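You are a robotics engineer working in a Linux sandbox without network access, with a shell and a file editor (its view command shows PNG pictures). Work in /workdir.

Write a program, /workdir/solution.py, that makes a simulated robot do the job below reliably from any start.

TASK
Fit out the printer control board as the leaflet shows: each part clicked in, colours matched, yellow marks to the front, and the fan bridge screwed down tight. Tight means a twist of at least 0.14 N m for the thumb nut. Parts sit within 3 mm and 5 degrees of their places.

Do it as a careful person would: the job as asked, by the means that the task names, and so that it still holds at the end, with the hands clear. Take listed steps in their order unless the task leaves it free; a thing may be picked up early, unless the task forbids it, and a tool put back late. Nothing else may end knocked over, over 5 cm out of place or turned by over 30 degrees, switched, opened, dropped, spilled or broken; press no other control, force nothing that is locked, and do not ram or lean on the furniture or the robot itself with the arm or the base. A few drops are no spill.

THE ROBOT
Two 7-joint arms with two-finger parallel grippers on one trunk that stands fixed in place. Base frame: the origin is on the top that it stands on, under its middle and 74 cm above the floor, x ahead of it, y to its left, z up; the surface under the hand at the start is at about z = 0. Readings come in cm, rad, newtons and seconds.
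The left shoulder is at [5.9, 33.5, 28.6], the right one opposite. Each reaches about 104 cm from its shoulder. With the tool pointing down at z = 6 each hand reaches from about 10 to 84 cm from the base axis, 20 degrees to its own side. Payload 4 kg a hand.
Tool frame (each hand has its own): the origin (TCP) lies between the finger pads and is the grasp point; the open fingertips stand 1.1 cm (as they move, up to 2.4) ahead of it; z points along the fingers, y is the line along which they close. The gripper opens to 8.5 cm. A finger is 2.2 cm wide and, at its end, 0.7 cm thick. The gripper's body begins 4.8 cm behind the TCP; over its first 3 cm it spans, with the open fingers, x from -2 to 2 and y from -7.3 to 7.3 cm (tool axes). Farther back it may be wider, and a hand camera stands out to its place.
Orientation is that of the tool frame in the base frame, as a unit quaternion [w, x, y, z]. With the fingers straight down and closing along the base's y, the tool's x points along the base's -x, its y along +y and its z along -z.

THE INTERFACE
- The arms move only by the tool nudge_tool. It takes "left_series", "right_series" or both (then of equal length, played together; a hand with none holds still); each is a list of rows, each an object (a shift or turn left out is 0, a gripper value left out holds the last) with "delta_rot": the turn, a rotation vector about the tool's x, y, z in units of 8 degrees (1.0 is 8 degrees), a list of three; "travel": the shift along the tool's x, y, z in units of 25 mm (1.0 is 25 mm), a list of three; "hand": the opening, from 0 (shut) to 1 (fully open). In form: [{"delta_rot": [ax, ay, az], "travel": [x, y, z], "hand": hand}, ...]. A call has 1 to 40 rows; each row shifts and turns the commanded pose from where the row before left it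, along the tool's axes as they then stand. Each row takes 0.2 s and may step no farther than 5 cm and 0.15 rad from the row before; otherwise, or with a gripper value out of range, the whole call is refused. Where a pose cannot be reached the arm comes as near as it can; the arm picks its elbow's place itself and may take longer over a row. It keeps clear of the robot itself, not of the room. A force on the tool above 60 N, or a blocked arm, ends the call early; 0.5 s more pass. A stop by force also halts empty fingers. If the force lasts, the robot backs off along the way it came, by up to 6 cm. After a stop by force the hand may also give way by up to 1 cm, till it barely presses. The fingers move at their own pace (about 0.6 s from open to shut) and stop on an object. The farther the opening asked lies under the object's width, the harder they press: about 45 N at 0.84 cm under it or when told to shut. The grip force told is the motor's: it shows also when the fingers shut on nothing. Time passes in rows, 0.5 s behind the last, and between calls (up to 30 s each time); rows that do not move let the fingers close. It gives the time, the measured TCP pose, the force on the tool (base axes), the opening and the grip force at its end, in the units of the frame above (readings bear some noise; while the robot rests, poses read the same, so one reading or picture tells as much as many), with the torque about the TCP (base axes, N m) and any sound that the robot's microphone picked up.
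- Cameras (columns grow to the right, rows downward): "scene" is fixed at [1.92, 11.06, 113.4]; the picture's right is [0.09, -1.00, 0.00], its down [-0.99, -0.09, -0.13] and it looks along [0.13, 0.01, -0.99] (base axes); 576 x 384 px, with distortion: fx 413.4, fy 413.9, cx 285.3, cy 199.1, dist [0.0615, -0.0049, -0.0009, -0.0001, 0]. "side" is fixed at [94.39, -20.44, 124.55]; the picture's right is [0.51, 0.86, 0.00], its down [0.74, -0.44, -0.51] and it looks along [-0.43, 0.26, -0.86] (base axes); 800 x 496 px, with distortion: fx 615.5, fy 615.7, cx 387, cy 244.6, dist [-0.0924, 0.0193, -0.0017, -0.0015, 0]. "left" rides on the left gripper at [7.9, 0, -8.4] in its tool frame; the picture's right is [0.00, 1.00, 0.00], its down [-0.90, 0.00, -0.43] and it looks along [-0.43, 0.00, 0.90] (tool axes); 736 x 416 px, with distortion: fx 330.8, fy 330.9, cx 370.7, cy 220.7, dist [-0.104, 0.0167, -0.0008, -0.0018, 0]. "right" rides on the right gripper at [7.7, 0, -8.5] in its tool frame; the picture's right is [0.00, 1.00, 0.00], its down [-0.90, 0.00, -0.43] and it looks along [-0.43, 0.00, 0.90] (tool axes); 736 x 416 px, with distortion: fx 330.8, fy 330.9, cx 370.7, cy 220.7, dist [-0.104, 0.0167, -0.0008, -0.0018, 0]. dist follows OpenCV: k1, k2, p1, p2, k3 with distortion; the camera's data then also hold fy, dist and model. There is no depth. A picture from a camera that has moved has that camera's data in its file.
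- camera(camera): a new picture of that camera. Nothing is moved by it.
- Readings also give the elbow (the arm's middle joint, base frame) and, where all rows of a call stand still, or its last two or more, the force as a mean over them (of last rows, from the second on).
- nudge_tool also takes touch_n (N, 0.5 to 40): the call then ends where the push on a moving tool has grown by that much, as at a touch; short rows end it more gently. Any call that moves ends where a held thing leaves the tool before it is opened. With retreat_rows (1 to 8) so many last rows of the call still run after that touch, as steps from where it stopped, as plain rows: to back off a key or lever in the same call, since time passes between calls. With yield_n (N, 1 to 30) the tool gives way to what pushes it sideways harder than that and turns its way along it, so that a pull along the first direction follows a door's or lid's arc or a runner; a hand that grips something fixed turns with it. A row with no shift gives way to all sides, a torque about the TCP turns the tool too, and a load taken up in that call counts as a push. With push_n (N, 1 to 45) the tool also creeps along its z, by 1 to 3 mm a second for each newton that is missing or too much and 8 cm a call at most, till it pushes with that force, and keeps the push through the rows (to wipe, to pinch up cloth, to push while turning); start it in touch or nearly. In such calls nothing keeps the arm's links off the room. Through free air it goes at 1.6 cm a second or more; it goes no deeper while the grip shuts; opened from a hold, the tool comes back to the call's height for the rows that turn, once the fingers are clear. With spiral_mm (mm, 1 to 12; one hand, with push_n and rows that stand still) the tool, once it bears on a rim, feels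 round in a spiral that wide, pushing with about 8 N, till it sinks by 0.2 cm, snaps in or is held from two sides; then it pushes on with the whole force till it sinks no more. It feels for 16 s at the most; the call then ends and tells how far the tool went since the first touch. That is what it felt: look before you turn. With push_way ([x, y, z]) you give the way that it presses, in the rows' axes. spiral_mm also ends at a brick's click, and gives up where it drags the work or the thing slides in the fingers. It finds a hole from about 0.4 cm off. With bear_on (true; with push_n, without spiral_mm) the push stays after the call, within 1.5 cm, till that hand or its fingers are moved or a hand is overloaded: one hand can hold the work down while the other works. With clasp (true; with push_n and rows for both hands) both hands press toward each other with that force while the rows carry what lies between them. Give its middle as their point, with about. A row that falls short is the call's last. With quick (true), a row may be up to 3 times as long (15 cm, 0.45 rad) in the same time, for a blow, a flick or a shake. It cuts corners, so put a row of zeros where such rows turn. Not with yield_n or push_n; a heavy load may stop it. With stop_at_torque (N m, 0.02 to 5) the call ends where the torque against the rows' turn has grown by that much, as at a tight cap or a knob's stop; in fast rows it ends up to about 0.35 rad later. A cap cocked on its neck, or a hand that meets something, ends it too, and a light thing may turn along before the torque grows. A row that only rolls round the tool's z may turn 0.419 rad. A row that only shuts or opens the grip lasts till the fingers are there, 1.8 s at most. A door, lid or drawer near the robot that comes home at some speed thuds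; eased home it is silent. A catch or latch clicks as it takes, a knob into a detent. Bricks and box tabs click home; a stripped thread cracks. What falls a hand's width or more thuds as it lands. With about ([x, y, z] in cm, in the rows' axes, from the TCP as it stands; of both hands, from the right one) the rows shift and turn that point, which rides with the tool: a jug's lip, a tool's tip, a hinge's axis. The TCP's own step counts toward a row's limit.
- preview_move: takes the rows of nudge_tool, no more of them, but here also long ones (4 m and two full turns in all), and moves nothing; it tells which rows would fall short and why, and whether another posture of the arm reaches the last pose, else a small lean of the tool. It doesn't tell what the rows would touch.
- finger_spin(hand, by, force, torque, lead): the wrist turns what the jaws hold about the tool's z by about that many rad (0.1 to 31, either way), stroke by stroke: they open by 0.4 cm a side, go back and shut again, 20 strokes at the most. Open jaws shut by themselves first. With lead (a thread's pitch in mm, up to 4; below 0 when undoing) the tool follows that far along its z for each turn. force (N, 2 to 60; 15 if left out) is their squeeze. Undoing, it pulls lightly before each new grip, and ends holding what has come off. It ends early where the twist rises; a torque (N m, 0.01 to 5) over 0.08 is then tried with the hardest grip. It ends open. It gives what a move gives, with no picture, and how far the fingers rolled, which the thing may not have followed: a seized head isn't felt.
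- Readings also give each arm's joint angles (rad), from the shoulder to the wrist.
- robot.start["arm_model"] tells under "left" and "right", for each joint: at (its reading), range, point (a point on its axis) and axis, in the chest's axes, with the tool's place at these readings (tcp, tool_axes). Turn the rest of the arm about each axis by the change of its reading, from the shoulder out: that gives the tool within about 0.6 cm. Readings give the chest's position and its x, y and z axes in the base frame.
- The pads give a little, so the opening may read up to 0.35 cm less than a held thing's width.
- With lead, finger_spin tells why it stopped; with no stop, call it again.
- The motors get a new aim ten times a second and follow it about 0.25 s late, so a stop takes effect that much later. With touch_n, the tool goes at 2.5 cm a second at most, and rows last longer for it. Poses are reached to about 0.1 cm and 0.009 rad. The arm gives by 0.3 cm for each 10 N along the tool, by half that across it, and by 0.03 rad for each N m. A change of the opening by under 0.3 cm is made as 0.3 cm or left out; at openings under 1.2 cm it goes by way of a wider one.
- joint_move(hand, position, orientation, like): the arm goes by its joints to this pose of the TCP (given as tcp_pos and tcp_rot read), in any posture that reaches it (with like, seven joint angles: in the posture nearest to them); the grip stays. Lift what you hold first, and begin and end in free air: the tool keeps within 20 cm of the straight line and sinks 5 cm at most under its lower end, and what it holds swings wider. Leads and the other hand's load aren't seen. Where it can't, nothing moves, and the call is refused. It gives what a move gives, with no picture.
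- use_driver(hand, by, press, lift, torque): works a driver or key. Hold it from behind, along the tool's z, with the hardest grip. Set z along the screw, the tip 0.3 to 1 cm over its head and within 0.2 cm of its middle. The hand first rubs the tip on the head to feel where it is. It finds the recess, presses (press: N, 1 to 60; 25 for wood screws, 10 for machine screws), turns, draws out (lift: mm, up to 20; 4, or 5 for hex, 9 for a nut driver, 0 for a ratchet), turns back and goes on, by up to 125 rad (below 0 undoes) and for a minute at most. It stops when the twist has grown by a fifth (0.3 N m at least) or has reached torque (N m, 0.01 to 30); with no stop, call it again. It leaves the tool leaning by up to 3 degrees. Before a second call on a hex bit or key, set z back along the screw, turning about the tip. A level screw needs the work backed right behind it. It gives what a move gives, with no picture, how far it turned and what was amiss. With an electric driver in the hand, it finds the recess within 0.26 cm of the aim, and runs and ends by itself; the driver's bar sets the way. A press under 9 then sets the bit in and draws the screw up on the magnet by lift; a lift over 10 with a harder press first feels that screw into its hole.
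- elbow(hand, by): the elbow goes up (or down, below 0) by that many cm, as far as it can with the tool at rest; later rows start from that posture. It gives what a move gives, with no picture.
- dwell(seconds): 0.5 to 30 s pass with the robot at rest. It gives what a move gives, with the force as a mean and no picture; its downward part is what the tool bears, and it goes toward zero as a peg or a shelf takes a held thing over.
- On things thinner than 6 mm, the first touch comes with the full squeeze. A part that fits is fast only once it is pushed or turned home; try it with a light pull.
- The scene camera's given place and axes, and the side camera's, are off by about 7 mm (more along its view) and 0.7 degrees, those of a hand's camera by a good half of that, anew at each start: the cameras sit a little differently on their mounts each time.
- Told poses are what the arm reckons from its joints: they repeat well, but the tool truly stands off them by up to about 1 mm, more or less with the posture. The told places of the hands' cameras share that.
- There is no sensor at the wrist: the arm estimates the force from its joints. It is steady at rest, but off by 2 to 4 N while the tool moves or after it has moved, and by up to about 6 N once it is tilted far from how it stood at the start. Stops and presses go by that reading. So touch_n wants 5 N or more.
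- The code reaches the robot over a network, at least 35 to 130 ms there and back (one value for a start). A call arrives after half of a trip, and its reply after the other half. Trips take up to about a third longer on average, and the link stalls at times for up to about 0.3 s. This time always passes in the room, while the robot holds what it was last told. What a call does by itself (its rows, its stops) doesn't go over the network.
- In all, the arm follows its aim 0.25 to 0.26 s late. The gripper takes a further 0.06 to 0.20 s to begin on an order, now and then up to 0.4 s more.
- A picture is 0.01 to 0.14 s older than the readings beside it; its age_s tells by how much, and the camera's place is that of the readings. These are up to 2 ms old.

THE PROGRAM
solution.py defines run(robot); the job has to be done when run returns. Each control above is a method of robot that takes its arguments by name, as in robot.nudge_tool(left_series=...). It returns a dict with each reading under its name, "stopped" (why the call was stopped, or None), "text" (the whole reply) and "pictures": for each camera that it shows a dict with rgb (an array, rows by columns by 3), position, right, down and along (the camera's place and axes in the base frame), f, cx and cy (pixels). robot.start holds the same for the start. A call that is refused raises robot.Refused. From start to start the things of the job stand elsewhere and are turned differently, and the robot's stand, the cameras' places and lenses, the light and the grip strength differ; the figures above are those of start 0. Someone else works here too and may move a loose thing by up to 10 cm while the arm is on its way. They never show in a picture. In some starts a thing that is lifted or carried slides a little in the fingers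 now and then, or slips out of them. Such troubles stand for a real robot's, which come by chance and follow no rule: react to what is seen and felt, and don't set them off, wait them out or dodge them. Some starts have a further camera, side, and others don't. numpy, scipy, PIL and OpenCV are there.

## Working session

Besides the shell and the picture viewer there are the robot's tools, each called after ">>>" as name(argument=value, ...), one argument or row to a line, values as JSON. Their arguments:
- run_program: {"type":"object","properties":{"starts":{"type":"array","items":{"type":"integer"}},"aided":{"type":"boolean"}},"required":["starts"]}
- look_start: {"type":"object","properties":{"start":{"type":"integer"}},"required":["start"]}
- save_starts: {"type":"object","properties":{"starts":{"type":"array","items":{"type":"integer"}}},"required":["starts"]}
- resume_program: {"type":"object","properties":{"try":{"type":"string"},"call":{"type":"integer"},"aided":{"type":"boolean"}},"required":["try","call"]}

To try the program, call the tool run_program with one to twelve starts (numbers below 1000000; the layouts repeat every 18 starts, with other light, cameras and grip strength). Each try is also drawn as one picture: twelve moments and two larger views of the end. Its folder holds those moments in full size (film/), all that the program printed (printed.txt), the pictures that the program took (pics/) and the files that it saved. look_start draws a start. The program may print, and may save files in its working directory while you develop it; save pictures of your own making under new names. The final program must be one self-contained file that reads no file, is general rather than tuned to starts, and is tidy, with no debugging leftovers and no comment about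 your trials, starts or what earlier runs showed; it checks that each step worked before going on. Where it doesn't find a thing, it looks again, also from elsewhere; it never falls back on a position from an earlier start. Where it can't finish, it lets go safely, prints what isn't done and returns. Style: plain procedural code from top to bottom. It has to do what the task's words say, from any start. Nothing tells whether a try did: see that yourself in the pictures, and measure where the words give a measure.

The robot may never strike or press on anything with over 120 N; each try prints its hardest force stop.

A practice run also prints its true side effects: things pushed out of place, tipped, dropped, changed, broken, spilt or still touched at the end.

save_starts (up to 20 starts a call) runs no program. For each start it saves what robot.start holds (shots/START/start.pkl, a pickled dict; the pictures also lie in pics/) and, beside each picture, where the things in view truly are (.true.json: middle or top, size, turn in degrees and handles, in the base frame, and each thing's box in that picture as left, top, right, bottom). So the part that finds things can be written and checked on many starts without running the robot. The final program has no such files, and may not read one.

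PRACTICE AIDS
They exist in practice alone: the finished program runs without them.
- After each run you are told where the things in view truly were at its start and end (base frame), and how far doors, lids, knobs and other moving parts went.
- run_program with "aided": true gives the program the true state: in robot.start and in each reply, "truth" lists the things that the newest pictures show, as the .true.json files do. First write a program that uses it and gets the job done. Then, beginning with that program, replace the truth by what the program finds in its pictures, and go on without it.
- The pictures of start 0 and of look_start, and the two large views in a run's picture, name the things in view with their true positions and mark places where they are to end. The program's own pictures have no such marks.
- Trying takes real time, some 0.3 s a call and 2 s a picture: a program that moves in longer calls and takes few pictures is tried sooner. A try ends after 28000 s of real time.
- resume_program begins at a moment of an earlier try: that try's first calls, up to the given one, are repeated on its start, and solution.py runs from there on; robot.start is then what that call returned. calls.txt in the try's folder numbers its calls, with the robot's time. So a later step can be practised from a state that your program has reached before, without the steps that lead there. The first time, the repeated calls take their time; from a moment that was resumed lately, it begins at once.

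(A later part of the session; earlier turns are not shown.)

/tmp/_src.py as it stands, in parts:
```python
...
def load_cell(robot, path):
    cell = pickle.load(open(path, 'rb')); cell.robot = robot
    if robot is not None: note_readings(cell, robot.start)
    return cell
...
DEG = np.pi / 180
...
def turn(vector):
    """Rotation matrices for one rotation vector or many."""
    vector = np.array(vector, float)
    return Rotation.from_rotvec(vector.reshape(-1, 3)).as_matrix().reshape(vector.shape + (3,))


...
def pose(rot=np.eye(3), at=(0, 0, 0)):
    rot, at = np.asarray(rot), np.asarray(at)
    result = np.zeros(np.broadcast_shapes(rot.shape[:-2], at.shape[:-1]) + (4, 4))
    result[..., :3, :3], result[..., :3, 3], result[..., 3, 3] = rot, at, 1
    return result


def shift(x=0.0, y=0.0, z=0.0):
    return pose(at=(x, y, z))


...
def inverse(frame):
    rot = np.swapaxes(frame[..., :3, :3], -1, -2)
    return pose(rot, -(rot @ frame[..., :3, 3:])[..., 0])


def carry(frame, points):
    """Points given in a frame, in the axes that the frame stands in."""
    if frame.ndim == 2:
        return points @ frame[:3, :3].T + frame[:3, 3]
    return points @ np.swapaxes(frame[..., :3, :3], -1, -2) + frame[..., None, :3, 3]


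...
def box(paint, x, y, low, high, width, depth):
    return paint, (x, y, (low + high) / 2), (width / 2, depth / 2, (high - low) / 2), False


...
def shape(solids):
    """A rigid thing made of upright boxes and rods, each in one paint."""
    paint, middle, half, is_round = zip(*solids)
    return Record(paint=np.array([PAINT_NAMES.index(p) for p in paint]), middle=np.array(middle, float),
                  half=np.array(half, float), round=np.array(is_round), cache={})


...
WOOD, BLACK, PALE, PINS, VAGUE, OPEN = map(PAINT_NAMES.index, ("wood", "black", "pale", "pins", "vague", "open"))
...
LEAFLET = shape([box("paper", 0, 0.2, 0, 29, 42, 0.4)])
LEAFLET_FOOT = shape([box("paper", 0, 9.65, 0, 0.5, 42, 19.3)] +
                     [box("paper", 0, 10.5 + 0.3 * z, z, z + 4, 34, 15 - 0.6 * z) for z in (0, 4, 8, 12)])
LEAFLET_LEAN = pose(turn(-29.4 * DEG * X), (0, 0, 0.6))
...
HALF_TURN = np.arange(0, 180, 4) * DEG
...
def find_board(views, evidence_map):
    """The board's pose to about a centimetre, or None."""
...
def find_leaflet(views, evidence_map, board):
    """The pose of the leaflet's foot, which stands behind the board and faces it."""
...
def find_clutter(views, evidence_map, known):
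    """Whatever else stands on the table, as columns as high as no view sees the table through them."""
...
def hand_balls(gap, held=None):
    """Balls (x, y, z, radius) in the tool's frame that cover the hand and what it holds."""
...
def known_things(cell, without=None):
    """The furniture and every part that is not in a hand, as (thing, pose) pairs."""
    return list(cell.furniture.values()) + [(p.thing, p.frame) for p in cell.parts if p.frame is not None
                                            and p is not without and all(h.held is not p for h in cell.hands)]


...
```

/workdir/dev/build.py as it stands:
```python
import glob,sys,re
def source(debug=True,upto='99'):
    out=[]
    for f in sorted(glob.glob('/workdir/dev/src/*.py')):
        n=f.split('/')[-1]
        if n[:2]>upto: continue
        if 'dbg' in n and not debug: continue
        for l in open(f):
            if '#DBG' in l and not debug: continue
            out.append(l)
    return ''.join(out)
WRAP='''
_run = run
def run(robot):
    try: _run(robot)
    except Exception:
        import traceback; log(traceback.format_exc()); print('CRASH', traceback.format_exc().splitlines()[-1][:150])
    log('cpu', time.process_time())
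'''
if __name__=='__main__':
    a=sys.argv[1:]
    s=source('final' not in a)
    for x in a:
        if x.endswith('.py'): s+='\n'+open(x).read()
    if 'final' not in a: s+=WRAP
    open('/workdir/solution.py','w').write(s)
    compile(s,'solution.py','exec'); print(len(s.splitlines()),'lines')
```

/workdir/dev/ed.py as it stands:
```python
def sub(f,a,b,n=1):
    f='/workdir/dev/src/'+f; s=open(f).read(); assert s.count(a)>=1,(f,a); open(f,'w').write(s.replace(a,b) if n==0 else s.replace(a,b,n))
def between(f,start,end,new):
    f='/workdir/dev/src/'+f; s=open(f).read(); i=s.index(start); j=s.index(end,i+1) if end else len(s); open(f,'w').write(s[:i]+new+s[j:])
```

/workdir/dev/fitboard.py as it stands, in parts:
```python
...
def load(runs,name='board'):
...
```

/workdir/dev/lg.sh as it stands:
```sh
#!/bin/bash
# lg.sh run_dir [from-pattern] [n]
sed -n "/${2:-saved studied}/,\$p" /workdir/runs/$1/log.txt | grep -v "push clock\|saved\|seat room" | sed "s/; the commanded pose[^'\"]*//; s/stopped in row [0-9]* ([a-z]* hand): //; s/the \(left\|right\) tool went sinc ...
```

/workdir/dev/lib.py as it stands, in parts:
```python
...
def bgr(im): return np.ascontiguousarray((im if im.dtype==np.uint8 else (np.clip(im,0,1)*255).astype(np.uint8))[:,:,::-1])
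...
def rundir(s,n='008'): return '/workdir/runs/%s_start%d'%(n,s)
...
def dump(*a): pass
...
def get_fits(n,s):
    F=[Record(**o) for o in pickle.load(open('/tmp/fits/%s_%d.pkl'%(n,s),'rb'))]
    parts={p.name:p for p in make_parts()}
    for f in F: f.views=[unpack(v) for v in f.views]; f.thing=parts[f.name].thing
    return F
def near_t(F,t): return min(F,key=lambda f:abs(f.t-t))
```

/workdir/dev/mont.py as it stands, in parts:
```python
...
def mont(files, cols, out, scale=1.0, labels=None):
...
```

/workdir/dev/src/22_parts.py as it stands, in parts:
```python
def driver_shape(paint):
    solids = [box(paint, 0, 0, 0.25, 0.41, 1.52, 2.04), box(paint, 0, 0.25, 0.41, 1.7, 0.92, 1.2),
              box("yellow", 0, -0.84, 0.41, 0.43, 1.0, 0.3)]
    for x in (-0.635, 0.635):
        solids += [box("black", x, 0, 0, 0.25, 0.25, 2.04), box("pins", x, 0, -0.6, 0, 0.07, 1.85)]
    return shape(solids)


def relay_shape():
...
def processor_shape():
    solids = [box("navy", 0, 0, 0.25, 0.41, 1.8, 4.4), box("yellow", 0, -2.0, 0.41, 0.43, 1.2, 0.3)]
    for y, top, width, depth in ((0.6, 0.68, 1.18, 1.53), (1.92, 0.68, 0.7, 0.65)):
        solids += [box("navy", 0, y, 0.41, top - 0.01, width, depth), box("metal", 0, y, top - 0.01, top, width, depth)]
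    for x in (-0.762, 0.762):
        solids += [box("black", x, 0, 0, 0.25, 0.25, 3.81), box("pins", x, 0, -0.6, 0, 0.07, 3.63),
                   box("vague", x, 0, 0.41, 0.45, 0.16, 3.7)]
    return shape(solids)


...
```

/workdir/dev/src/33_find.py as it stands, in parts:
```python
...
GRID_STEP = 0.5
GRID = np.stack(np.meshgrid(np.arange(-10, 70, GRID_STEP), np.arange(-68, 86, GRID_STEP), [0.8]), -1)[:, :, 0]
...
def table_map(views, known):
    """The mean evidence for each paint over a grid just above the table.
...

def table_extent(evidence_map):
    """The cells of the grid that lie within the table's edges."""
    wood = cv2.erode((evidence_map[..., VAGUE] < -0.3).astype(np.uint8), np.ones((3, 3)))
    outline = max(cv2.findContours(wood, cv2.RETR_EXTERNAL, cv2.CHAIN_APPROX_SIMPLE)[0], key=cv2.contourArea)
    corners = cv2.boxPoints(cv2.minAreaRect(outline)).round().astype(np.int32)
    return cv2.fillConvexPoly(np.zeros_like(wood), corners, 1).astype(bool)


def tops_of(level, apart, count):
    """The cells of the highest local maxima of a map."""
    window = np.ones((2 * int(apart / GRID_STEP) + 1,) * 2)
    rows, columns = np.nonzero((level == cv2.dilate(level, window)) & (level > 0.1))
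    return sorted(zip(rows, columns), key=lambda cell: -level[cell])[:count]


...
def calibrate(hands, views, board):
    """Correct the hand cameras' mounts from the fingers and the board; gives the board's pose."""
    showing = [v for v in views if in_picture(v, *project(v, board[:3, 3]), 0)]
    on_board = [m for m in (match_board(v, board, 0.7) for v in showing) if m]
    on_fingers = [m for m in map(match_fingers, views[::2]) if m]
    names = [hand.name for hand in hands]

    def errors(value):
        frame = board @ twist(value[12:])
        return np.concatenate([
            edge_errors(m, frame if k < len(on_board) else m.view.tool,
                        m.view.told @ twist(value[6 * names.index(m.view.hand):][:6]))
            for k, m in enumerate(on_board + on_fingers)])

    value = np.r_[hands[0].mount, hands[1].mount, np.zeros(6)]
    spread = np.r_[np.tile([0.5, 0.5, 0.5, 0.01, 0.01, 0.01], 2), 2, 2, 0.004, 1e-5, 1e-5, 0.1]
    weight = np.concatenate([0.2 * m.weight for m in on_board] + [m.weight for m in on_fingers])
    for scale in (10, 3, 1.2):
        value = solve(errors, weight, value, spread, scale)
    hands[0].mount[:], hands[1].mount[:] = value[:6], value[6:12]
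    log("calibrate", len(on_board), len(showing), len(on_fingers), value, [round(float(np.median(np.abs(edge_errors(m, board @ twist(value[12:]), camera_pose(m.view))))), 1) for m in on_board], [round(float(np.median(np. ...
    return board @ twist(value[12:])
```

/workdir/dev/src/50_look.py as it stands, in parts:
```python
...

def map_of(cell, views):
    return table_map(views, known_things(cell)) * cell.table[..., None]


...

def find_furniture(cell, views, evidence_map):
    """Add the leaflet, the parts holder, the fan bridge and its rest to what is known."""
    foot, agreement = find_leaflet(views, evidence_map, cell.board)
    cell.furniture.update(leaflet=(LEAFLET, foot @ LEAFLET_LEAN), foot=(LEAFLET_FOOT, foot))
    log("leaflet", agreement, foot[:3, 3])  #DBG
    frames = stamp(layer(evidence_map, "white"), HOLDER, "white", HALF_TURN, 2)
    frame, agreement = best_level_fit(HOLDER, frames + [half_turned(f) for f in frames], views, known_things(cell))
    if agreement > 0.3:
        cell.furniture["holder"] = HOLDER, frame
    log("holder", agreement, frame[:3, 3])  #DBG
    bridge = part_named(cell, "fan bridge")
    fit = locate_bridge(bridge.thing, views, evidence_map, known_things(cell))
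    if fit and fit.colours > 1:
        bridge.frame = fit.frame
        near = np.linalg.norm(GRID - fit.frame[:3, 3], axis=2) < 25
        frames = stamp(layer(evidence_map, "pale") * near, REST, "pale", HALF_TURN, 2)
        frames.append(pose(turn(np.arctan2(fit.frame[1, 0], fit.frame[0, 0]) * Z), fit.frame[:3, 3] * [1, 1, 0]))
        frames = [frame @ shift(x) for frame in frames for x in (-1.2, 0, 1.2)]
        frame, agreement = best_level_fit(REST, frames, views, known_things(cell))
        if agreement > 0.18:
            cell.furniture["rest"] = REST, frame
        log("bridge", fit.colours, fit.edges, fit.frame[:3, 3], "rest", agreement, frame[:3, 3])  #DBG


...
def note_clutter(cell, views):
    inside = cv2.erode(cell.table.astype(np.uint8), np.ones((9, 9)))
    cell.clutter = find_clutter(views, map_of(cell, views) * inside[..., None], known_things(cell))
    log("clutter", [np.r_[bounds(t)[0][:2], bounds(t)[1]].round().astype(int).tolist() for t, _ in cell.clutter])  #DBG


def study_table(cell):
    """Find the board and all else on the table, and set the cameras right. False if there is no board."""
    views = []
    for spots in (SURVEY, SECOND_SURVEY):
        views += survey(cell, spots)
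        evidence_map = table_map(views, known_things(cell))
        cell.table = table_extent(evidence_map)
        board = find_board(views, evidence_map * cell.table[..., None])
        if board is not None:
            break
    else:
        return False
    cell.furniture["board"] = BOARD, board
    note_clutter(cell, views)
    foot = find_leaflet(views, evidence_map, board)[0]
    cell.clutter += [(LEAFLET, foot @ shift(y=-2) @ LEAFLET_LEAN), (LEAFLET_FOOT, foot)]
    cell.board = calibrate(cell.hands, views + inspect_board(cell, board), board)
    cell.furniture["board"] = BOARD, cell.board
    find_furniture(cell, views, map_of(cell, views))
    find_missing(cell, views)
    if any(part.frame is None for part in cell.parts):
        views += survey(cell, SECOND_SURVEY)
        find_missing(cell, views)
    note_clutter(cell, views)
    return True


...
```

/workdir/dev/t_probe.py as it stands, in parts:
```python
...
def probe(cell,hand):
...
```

```bash
cd /workdir/dev; cat mkfits.py show.py mont.py; ls /tmp/fits 2>/dev/null | head -3; grep -n " 10[78][0-9]\.[0-9]* s" ../runs/014_start95/calls.txt
```

```text
from lib import *
# collects all dumped fits with their views and truth into a compact set of files
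def true_of(v,name,near):
    key=name.replace('left ','').replace('right ','')
    c=[t for t in (v.get('truth') or []) if key in t['name'] and 'rest' not in t['name']]
    return min(c,key=lambda t:np.linalg.norm(np.array(t['centre'])-near)) if c else None
n=sys.argv[1]; os.makedirs('/tmp/fits',exist_ok=True)
for d in sorted(glob.glob('/workdir/runs/%s_start*'%n)):
    s=int(d.split('start')[-1]); parts={p.name:p for p in make_parts()}
    cell=load_cell(None,d+'/studied.pkl'); M={h.name:h.mount for h in cell.hands}
    V=[];out=[]
    with open(d+'/dump.pkl','rb') as f:
        while True:
            try: nm,c,x=pickle.load(f)
            except EOFError: break
            if nm=='view': V=(V+[x])[-3:]
            if nm=='fit':
                views=V[-x['n']:]; mid=carry(x['frame'],middle_of(parts[x['name']].thing))
                for v in views: v['mount']=M[v['hand']]
                out.append(dict(x,t=c,s=s,run=n,views=views,true=true_of(views[-1],x['name'],mid),mid=mid))
    pickle.dump(out,open('/tmp/fits/%s_%d.pkl'%(n,s),'wb'))
    pickle.dump([{k:v for k,v in o.items() if k!='views'}|{'tool':o['views'][-1]['tool'],'hand':o['views'][-1]['hand']} for o in out],open('/tmp/fits/%s_%d.small'%(n,s),'wb'))
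from lib import *
ims=[];C={}
for a in sys.argv[1:]:
    n,s,ts=a.split(':'); F=get_fits(n,int(s))
    for t in ts.split(','):
        f=near_t(F,float(t))
        for v in f.views:
            im=overlay(v,f.thing,f.frame,out=300,step=.08 if 'bridge' not in f.name else .3); cv2.putText(im,'%s %d %s'%(s,f.t,f.what),(3,14),0,.5,(0,255,255),1); ims.append(im)
        if f.true: print(s,int(f.t),f.what,f.name,'err in tool',(f.views[-1].tool[:3,:3].T@(f.mid-f.true['centre'])).round(2),'tilt est %.0f true %d'%(tilt_of(f.frame),f.true['tilt']))
mont(ims,4,'/tmp/a.png',1)
import cv2, numpy as np, sys
def mont(files, cols, out, scale=1.0, labels=None):
    ims=[cv2.imread(f) if isinstance(f,str) else f for f in files]
    ims=[cv2.resize(i,None,fx=scale,fy=scale,interpolation=cv2.INTER_AREA if scale<1 else cv2.INTER_CUBIC) for i in ims]
    h=max(i.shape[0] for i in ims); w=max(i.shape[1] for i in ims)
    rows=(len(ims)+cols-1)//cols
    M=np.zeros((rows*h,cols*w,3),np.uint8)
    for k,i in enumerate(ims):
        M[k//cols*h:k//cols*h+i.shape[0],k%cols*w:k%cols*w+i.shape[1]]=i
        if labels: cv2.putText(M,str(labels[k]),(k%cols*w+3,k//cols*h+14),0,0.5,(255,0,255),1)
    cv2.imwrite(out,M)
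014_90.pkl
014_90.small
014_91.pkl
695:695 1073.0 s nudge_tool
696:696 1073.0 s camera
697:697 1074.7 s nudge_tool
698:698 1074.7 s camera
699:699 1077.3 s nudge_tool
700:700 1078.7 s nudge_tool
701:701 1080.9 s nudge_tool
702:702 1082.0 s nudge_tool
703:703 1083.7 s nudge_tool
704:704 1085.3 s nudge_tool
705:705 1087.3 s preview_move
706:706 1088.5 s nudge_tool
707:707 1089.6 s nudge_tool
708:708 1089.8 s preview_move
```

```bash
cd /workdir/dev; python3 show.py 014:95:1049,1058,1075,1093,1130
```

```text
95 1049 before green terminal block err in tool [ 0.11 -0.02  0.02] tilt est 90 true 90
95 1057 held green terminal block err in tool [ 0.08 -0.04  0.01] tilt est 87 true 90
95 1074 offered green terminal block err in tool [ 0.07 -0.03 -0.13] tilt est 27 true 31
95 1092 offered green terminal block err in tool [ 0.07  0.05 -0.08] tilt est 31 true 36
95 1130 offered green terminal block err in tool [ 0.01  0.03 -0.02] tilt est 37 true 40
```

View /tmp/a.png

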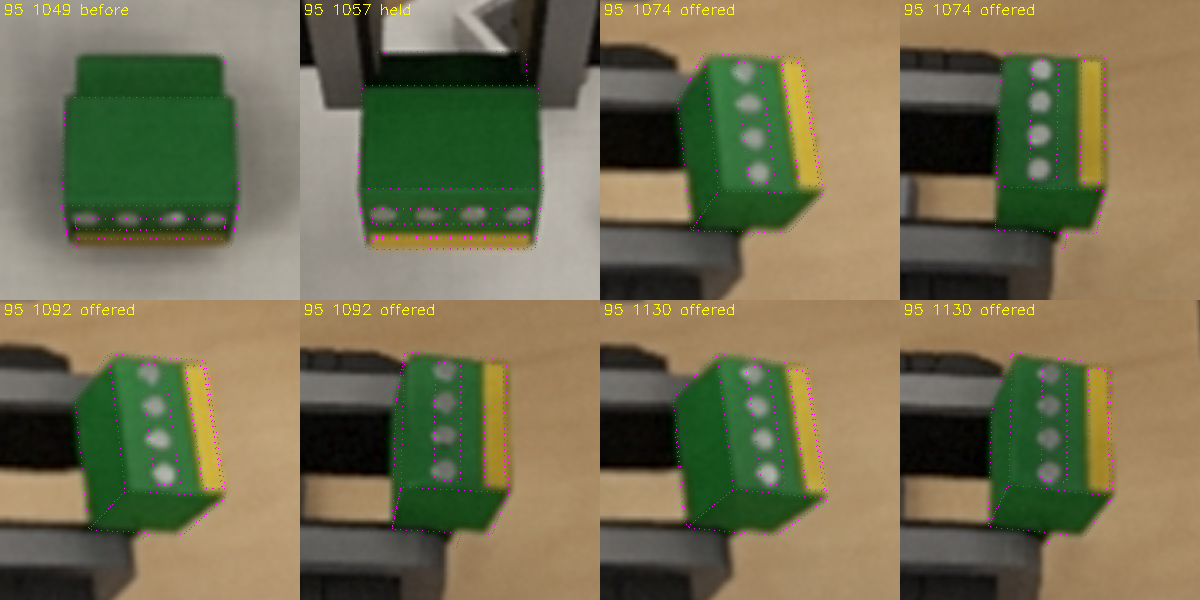

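```bash
cd /workdir/dev; cat > q.py <<'E'
from lib import *
import re
P=pickle.load(open('/workdir/runs/015_start91/probe.pkl','rb'))
cell=load_cell(None,rundir(91,'014')+'/studied.pkl')
B=[]
for p in P:
    m=re.search(r'\(row (\d+): ([^;]*); short by ([\d.]+)',p['text'])
    if 'body' not in m.group(2): continue
    k=int(m.group(1))-1; foot=np.zeros(3) if p['az']==20 else cell.hands[0].points[0]*[1,1,0]
    a,b=p['poses'][k-1],p['poses'][k]; f=1-(float(m.group(3))-.2)/.5
    T=a.copy(); T[:3,3]=a[:3,3]+(b[:3,3]-a[:3,3])*np.clip(f,0,1); T[:3,3]-=foot
    B.append((p['hand'],p['az'],p['lean'],p['roll'],T))
F=get_fits('014',91)
for t,short in ((155,1.5),(184,1.4),(215,2.0)):
    f=near_t(F,t); T=f.views[0].tool@shift(z=3-short); T[:3,3]-=cell.hands[0].points[0]*[1,1,0]; B.append(('fail',t,0,0,T)); print(T.round(2))
def d(T,balls):
    c=carry(T,balls[:,:3]); return np.hypot(c[:,0],c[:,1])-balls[:,3]-4.7,c[:,2]
V=np.array([(0,4.6,-6.8,2.4),(0,-4.6,-6.8,2.4),(0,0,-7.3,4.9),(7.75,0,-10.1,2.25),(0,2,0,1),(0,-2,0,1)])
for h,az,l,r,T in B:
    print(h,az,l,r,'d %.2f'%np.hypot(*T[:2,3]),d(T,V)[0].round(1),'mine %.1f'%d(T,hand_balls(3.0))[0].min())
pickle.dump(B,open('/tmp/B.pkl','wb'))
E
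python3 q.py
```

```text
[[-0.37  0.87  0.33  3.26]
 [ 0.64  0.5  -0.58  7.89]
 [-0.67 -0.   -0.74  3.83]
 [ 0.    0.    0.    1.  ]]
[[ 0.39 -0.85  0.35  3.34]
 [-0.63 -0.52 -0.57  7.87]
 [ 0.67  0.   -0.74  3.6 ]
 [ 0.    0.    0.    1.  ]]
[[ 0.38 -0.86  0.34  3.08]
 [-0.64 -0.51 -0.58  8.21]
 [ 0.67  0.   -0.74  4.05]
 [ 0.    0.    0.    1.  ]]
left 80 50 0 d 4.70 [ 3.8  3.8  0.7  0.5 -0.6 -0.6] mine -2.0
left 80 50 90 d 7.30 [ 2.5  8.4  3.3 10.   0.3  2.9] mine -0.6
left 80 50 180 d 4.60 [ 3.7  3.7  0.6 10.4 -0.7 -0.7] mine -2.1
left 80 50 270 d 7.40 [ 8.5  2.6  3.4 10.1  3.   0.4] mine -0.5
left -70 50 0 d 4.30 [ 3.5  3.5  0.3  0.1 -1.  -1. ] mine -2.4
left -70 50 90 d 6.90 [ 2.1  8.   2.9  9.6 -0.1  2.5] mine -1.0
left -70 50 180 d 4.20 [ 3.4  3.4  0.2 10.  -1.  -1. ] mine -2.4
left -70 50 270 d 6.90 [ 8.   2.1  2.9  9.6  2.5 -0.1] mine -1.0
left 0 50 0 d 4.80 [ 3.9  3.9  0.8  0.6 -0.5 -0.5] mine -2.0
left 0 50 90 d 7.40 [ 2.6  8.5  3.4 10.1  0.4  3. ] mine -0.5
left 0 50 180 d 4.70 [ 3.8  3.8  0.7 10.5 -0.6 -0.6] mine -2.0
left 0 50 270 d 7.40 [ 8.5  2.6  3.4 10.1  3.   0.4] mine -0.5
right -45 0 0 d 15.00 [8.6 8.6 5.4 0.3 9.4 9.4] mine -0.4
right -45 0 90 d 12.00 [0.3 9.5 2.4 7.3 4.3 8.3] mine -0.2
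right -45 0 270 d 12.00 [9.5 0.3 2.4 7.3 8.3 4.3] mine -0.2
right -45 25 0 d 9.60 [ 6.2  6.2  3.1 -0.1  4.1  4.1] mine -1.0
right -45 25 90 d 8.50 [0.1 8.4 2.  8.  1.  4.6] mine -0.6
right -45 25 180 d 6.60 [ 3.4  3.4  0.1 10.9  1.2  1.2] mine -0.1
right -45 25 270 d 8.50 [8.4 0.1 2.  8.  4.6 1. ] mine -0.6
right -45 50 0 d 4.50 [ 3.6  3.6  0.5  0.3 -0.8 -0.8] mine -2.2
right -45 50 90 d 7.10 [2.3 8.2 3.1 9.8 0.1 2.7] mine -0.8
right -45 50 180 d 4.30 [ 3.5  3.5  0.3 10.1 -1.  -1. ] mine -2.4
right -45 50 270 d 7.00 [8.1 2.2 3.  9.7 2.6 0. ] mine -0.9
left 20 0 0 d 11.80 [ 5.6  5.6  2.2 -2.9  6.3  6.3] mine -3.6
left 20 0 90 d 10.40 [-1.3  7.9  0.8  6.   2.7  6.7] mine -1.8
left 20 0 180 d 8.30 [ 2.4  2.4 -1.3  9.1  2.8  2.8] mine -2.6
left 20 0 270 d 10.40 [ 7.9 -1.3  0.8  6.   6.7  2.7] mine -1.8
left 20 25 0 d 5.40 [ 2.4  2.4 -1.1 -4.3  0.1  0.1] mine -5.2
left 20 25 90 d 8.10 [-0.3  8.   1.6  7.6  0.6  4.2] mine -1.0
left 20 25 180 d 5.20 [ 2.2  2.2 -1.3  9.5 -0.1 -0.1] mine -1.5
left 20 25 270 d 8.00 [ 7.9 -0.4  1.5  7.6  4.1  0.5] mine -1.1
left 20 50 0 d 4.40 [ 3.6  3.6  0.4  0.2 -0.9 -0.9] mine -2.3
left 20 50 90 d 7.40 [ 2.6  8.5  3.4 10.1  0.4  3. ] mine -0.5
left 20 50 180 d 4.50 [ 3.6  3.6  0.5 10.3 -0.8 -0.8] mine -2.2
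left 20 50 270 d 7.50 [ 8.6  2.7  3.5 10.1  3.1  0.5] mine -0.4
fail 155 0 0 d 8.54 [ 7.9  2.9  2.6 12.   4.5  1.4] mine 0.7
fail 184 0 0 d 8.55 [2.7 7.9 2.5 2.3 1.3 4.5] mine 0.7
fail 215 0 0 d 8.77 [3.2 8.1 2.8 2.5 1.6 4.7] mine 0.9
```

```bash
cd /workdir/dev; W=170 ./lg.sh 014_start94 "==== white step" 50
```

```text
[ 421] ==== white stepper driver
[ 423] no route right True [ 0.48 -5.03]
[ 425] looked right 2 [15.74 17.92 0.71] tilt 103.09 colours 1.58 edges 0.65
[ 425] pick plan right value 4.01 hold 0.55 bite 1.39 direct 0.00 pass 2.36 w 2.04 3.14 lean 13.00 jaw [0. 1. 0.] way [-1. 0. 0.] 8
[ 430] before grip [-0.01 0.01 -0. ] 1.93 0.44
[ 437] grip right 2.03 for 2.04
[ 440] in hand [-0.03 -0. -0. ] [ 0.03 -0.1 -0.02] colours 1.68 edges 0.49 [2.71 2.27]
[ 440] hand-over plan 3 [0.92 0.92 0.91] [1.2 1.2 0.92] [4.35 3.75 3.73] 75 [35. 40. 12.] tip z [0. 0.25 0.77] jaw [ 0. -1. 0.]
[ 446] reply {'stopped': 'the held thing left the tool'}
[ 446] SLIPPED Slipped()
[ 446] search white stepper driver [30.35 30.62 0. ]
[ 452] candidate white stepper driver 1.93 [35.96 39.29 0.71] 
[ 461] looked left 2 [35.99 39.19 0.99] tilt 97.51 colours 0.87 edges 0.77
[ 461] pick plan left value 4.58 hold 0.76 bite 1.63 direct 0.00 pass 2.35 w 1.52 2.62 lean 0.00 jaw [-1. 0. -0.] way [0. 0.99 0.13] 4
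[ 466] before grip [-0.01 0.02 -0. ] 0.31 0.77
[ 471] looked left 2 [35.95 39.22 0.99] tilt 97.51 colours 0.74 edges 0.70
[ 471] search white stepper driver [35.99 39.19 0.99]
[ 514] candidate white stepper driver 1.88 [30.32 6.28 0.79] 
[ 528] looked left 2 [30.46 6.45 1.24] tilt 4.80 colours 0.93 edges 0.17
[ 528] search white stepper driver [30.32 6.28 0.79]
[ 534] candidate white stepper driver 1.73 [36.14 9.89 2.25] 
[ 534] candidate white stepper driver 1.66 [17.93 36.96 1.3 ] spare
[ 547] looked left 2 [35.96 11.91 1.72] tilt 15.73 colours 1.16 edges 0.24
[ 547] pick plan left value 7.06 hold 0.80 bite 0.55 direct 4.99 pass 0.00 w 0.92 2.02 lean 15.73 jaw [-1. -0. 0.] way [ 0. 0. -1.] 8
[ 556] before grip [-0.12 -0.07 0. ] -0.36 0.11
[ 562] looked left 2 [35.04 12.75 0.65] tilt 82.49 colours -0.03 edges 0.00
[ 562] search white stepper driver [35.96 11.91 1.72]
[ 567] candidate white stepper driver 1.82 [24.88 9.49 1.96] 
[ 567] candidate white stepper driver 1.54 [ 4.64 -1.01 0.85] spare
[ 577] looked left 2 [24.11 9.06 0.72] tilt 8.40 colours 0.05 edges 0.34
[ 577] GAVE UP white stepper driver
[ 577] ==== relay
[ 583] looked left 2 [40.71 25.58 0.79] tilt 90.00 colours 2.89 edges 0.84
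[ 583] pick plan left value 4.54 hold 0.74 bite 1.45 direct 0.00 pass 2.36 w 1.99 3.09 lean 0.00 jaw [0. 1. 0.] way [-1. 0. -0.] 8
[ 590] before grip [-0. 0.02 -0. ] 2.79 0.77
[ 598] grip left 2.00 for 1.99
[ 600] in hand [-0.06 -0.01 0.01] [-0.03 0.08 -0.02] colours 2.63 edges 0.72 [4.01 3.69]
[ 600] hand-over plan 3 [0.98 0.91 1.15] [1.99 1.99 1.58] [4.34 3.74 3.74] 68 [38. 40. 12.] tip z [0. 0. 0.97] jaw [ 0. -1. 0.]
[ 612] offered [ 0.13 0.05 -0.01] [-0.07 0.04 0.36] colours 1.64 edges 0.96 [3.38 3.05 1.54 2.13 2.01]
[ 622] grip right 2.00 for 1.99
[ 625] in hand [ 0.12 -0.02 0.01] [-0.14 0.25 0.04] colours 2.27 edges 0.68 [3.6 3.48]
[ 635] board seen [-0.06 0. 0.01] [ 0. -0. 0.09] 0.63
[ 641] push 7 {} sank 0.22 [-1.7 -2.1 7.7]
[ 642] push 13 {} sank 0.05 [-1. -2.7 13.3]
[ 644] reply {'heard': 'snap'}
[ 644] push 19 {} sank 0.47 [-1.2 -3.9 13.9]
[ 644] sunk to [-0.04 0.05 0.16] of 0.63 clicks 1
[ 647] ==== processor module
[ 655] looked left 2 [21.64 38.71 -0.17] tilt 177.22 colours -0.33 edges 0.01
[ 655] search processor module [22.25 38.58 0.64]
```

```bash
cd /workdir/dev; python3 show.py 014:94:425,430,461,466,471; python3 - <<'E'
from lib import *
F=get_fits('014',94)
ims=[]
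for t in (425,461,466):
    f=near_t(F,t); v=f.views[0]; print(t,v.gain*255, v.hand); ims.append(bgr(v.image*v.gain))
mont(ims,2,'/tmp/b.png',.8)
E
```

```text
94 424 looked white stepper driver err in tool [-0.02  0.06 -0.01] tilt est 103 true 103
94 430 before white stepper driver err in tool [-0.04  0.05  0.  ] tilt est 103 true 103
94 460 looked white stepper driver err in tool [-0.15  0.14  0.05] tilt est 98 true 97
94 466 before white stepper driver err in tool [-0.03  0.18  0.01] tilt est 97 true 97
94 470 looked white stepper driver err in tool [-0.06  0.18  0.01] tilt est 98 true 97
425 [0.854 0.831 0.81 ] right
461 [0.856 0.841 0.833] left
466 [0.877 0.867 0.85 ] left
```

View /tmp/a.png

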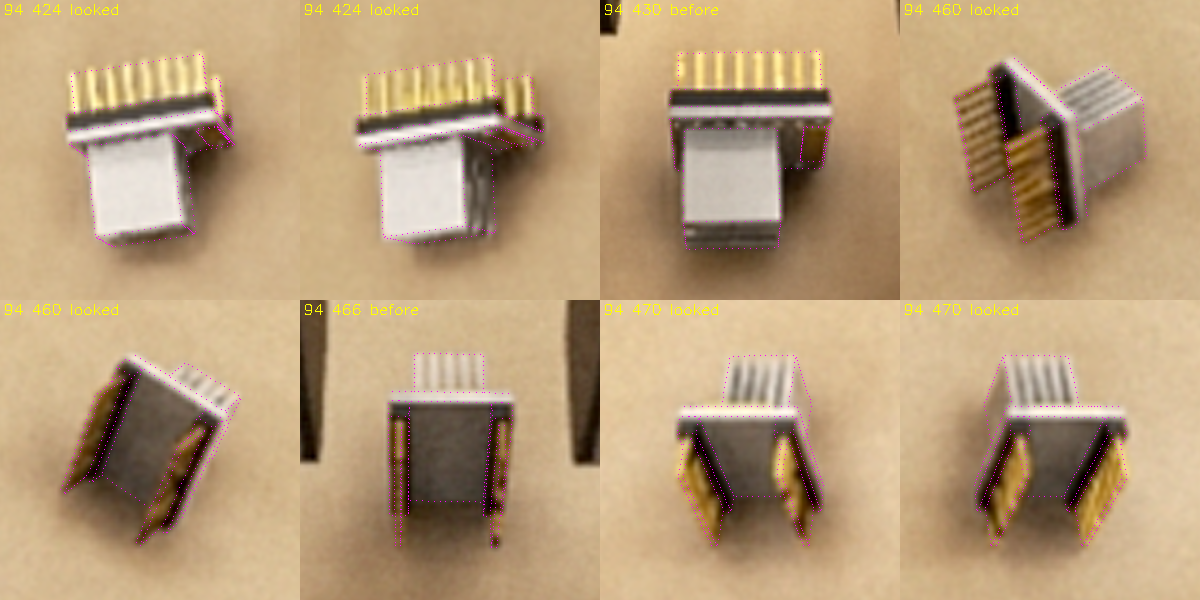

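View /tmp/b.png

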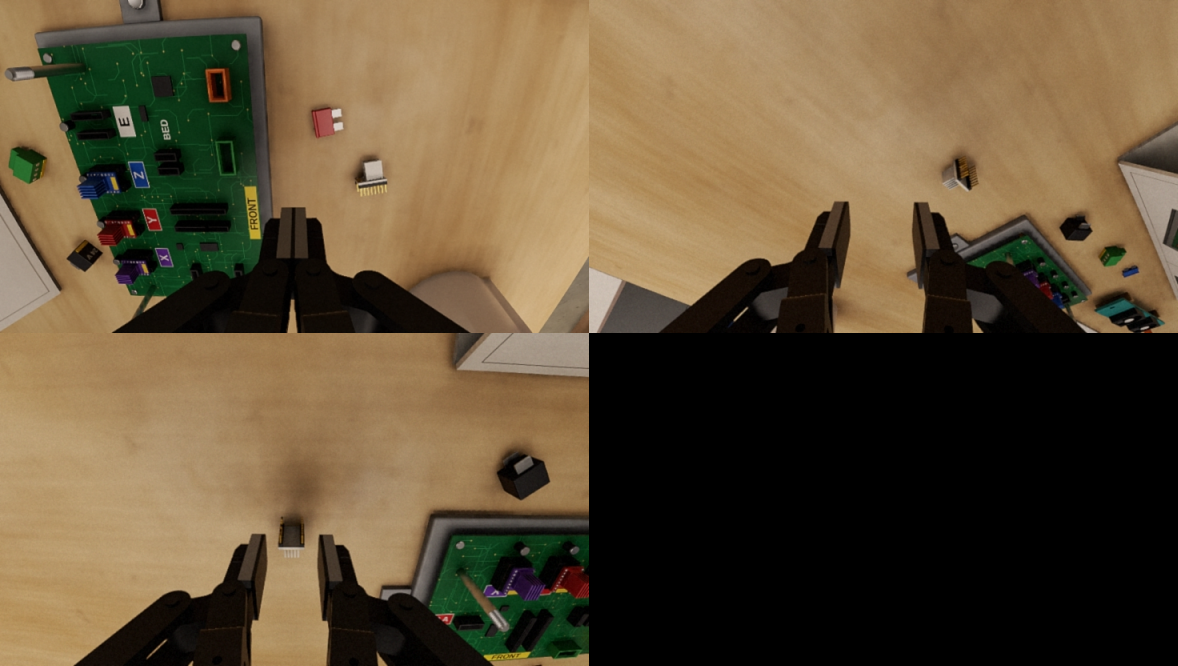

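```bash
cd /workdir/dev; cp -r src /tmp/src_014; cat > /tmp/e1.py <<'E'
import sys; sys.path.insert(0,'/workdir/dev')
from ed import *
sub('22_parts.py','''    for x in (-0.635, 0.635):
        solids += [box("black", x, 0, 0, 0.25, 0.25, 2.04), box("pins", x, 0, -0.6, 0, 0.07, 1.85)]
''','''    for x in (-0.635, 0.635):
        solids += [box("black", x, 0, 0, 0.25, 0.25, 2.04), box("pins", x, 0, -0.6, 0, 0.07, 1.85)]
    if paint == "white":
        solids.append(box("vague", 0, 0, 0.245, 0.25, 1.02, 1.9))
''')
sub('22_parts.py','box("pins", x, 0, -0.6, 0, 0.07, 3.63)','box("pins", x, 0, -0.62, 0, 0.07, 3.63)')
sub('33_find.py','''np.concatenate([0.2 * m.weight for m in on_board] + [m.weight for m in on_fingers])''','''0.2 * np.concatenate([m.weight for m in on_board + on_fingers])''')
between('33_find.py','def table_extent','def tops_of','''def table_outline(evidence_map):
    """The table's top as a thin slab and its pose."""
    wood = cv2.erode((evidence_map[..., VAGUE] < -0.3).astype(np.uint8), np.ones((3, 3)))
    outline = max(cv2.findContours(wood, cv2.RETR_EXTERNAL, cv2.CHAIN_APPROX_SIMPLE)[0], key=cv2.contourArea)
    middle, size, angle = cv2.minAreaRect((GRID[0, 0, :2] + GRID_STEP * outline).astype(np.float32))
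    return np.array(size) / 2, pose(turn(angle * DEG * Z), (*middle, 0))


def within_table(table, points):
    """How far points lie within the table's edges."""
    half, frame = table
    return (half - np.abs(carry(inverse(frame), points)[..., :2])).min(-1)


def beyond_table(table):
    """A flat border that stands for whatever is seen past the table's edges."""
    (x, y), frame = table
    return shape([box("vague", side * (x + 49), 0, -1, 0.01, 100, 2 * y + 200) for side in (-1, 1)] +
                 [box("vague", 0, side * (y + 49), -1, 0.012, 2 * x, 100) for side in (-1, 1)]), frame


''')
sub('33_find.py','''"""The table's top as a thin slab and its pose."""''','''"""Half the length and width of the table's top, and its pose."""''')
sub('50_look.py','''def map_of(cell, views):
    return table_map(views, known_things(cell)) * cell.table[..., None]
''','''def map_of(cell, views, margin=-1.0):
    return table_map(views, known_things(cell)) * (within_table(cell.table, GRID) > margin)[..., None]
''')
sub('50_look.py','''def find_furniture(cell, views, evidence_map):
    """Add the leaflet, the parts holder, the fan bridge and its rest to what is known."""
    foot, agreement = find_leaflet(views, evidence_map, cell.board)
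    cell.furniture.update(leaflet=(LEAFLET, foot @ LEAFLET_LEAN), foot=(LEAFLET_FOOT, foot))
''','''def find_furniture(cell, views):
    """Add the leaflet, the parts holder, the fan bridge and its rest to what is known."""
    foot, agreement = find_leaflet(views, map_of(cell, views, 0.0), cell.board)
    cell.furniture.update(leaflet=(LEAFLET, foot @ LEAFLET_LEAN), foot=(LEAFLET_FOOT, foot), edge=beyond_table(cell.table))
    evidence_map = map_of(cell, views, 0.0)
''')
sub('50_look.py','HOLDER, "white", HALF_TURN, 2)','HOLDER, "white", HALF_TURN, 3)')
sub('50_look.py','''    inside = cv2.erode(cell.table.astype(np.uint8), np.ones((9, 9)))
    cell.clutter = find_clutter(views, map_of(cell, views) * inside[..., None], known_things(cell))
''','''    cell.clutter = find_clutter(views, map_of(cell, views, 2.0), known_things(cell))
''')
sub('50_look.py','''        cell.table = table_extent(evidence_map)
        board = find_board(views, evidence_map * cell.table[..., None])
''','''        cell.table = table_outline(evidence_map)
        board = find_board(views, evidence_map * (within_table(cell.table, GRID) > 0)[..., None])
''')
sub('50_look.py','find_furniture(cell, views, map_of(cell, views))','find_furniture(cell, views)')
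E
python3 /tmp/e1.py; cat scene2.py | head -60
```

```text
from lib import *
CAL=pickle.load(open('cal.pkl','rb')); TR=pickle.load(open('truth.pkl','rb')); FU=pickle.load(open('furn.pkl','rb')); BR=bridge_shape(); OUT={}
names=sorted({t['name'] for t in TR[0] if kind_shape(t['name']) and 'fan' not in t['name']}); parts=[Record(name=n,thing=kind_shape(n)) for n in names]; NM={id(p.thing):p.name for p in parts}
for s in map(int,sys.argv[1:]) if sys.argv[1:] else range(36,48):
    t0=time.time(); hands,V=load_views(s,mounts=CAL[s][0]); S=[v for v in V if v.tag=='survey']; f=FU[s]
    known=[(BOARD,CAL[s][1]),(LEAFLET,f['L']@LEAFLET_LEAN),(LEAFLET_FOOT,f['L']),(HOLDER,f['H']),(BR,f['BR']),(REST,f['R'])]
    M=table_map(S,known); M=M*table_extent(M)[...,None]
    fits=find_parts(parts,S,M,known); o=[]
    for ft in fits:
        c=carry(ft.frame,middle_of(ft.thing)); near=[t['name'] for t in TR[s%18] if np.linalg.norm(c-t['centre'])<1.3 and t['name'] in names]
        o.append(dict(name=NM[id(ft.thing)],c=c,true=near,colours=ft.colours,edges=ft.edges,left=ft.left,amount=ft.amount,F=ft.frame))
    OUT[s]=o; log(s,len(o),time.time()-t0,'missing',[t['name'] for t in TR[s%18] if t['name'] in names and not any(x['name']==t['name'] and np.linalg.norm(x['c']-t['centre'])<1.3 for x in o)])
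pickle.dump(OUT,open('cands.pkl','wb'))
```

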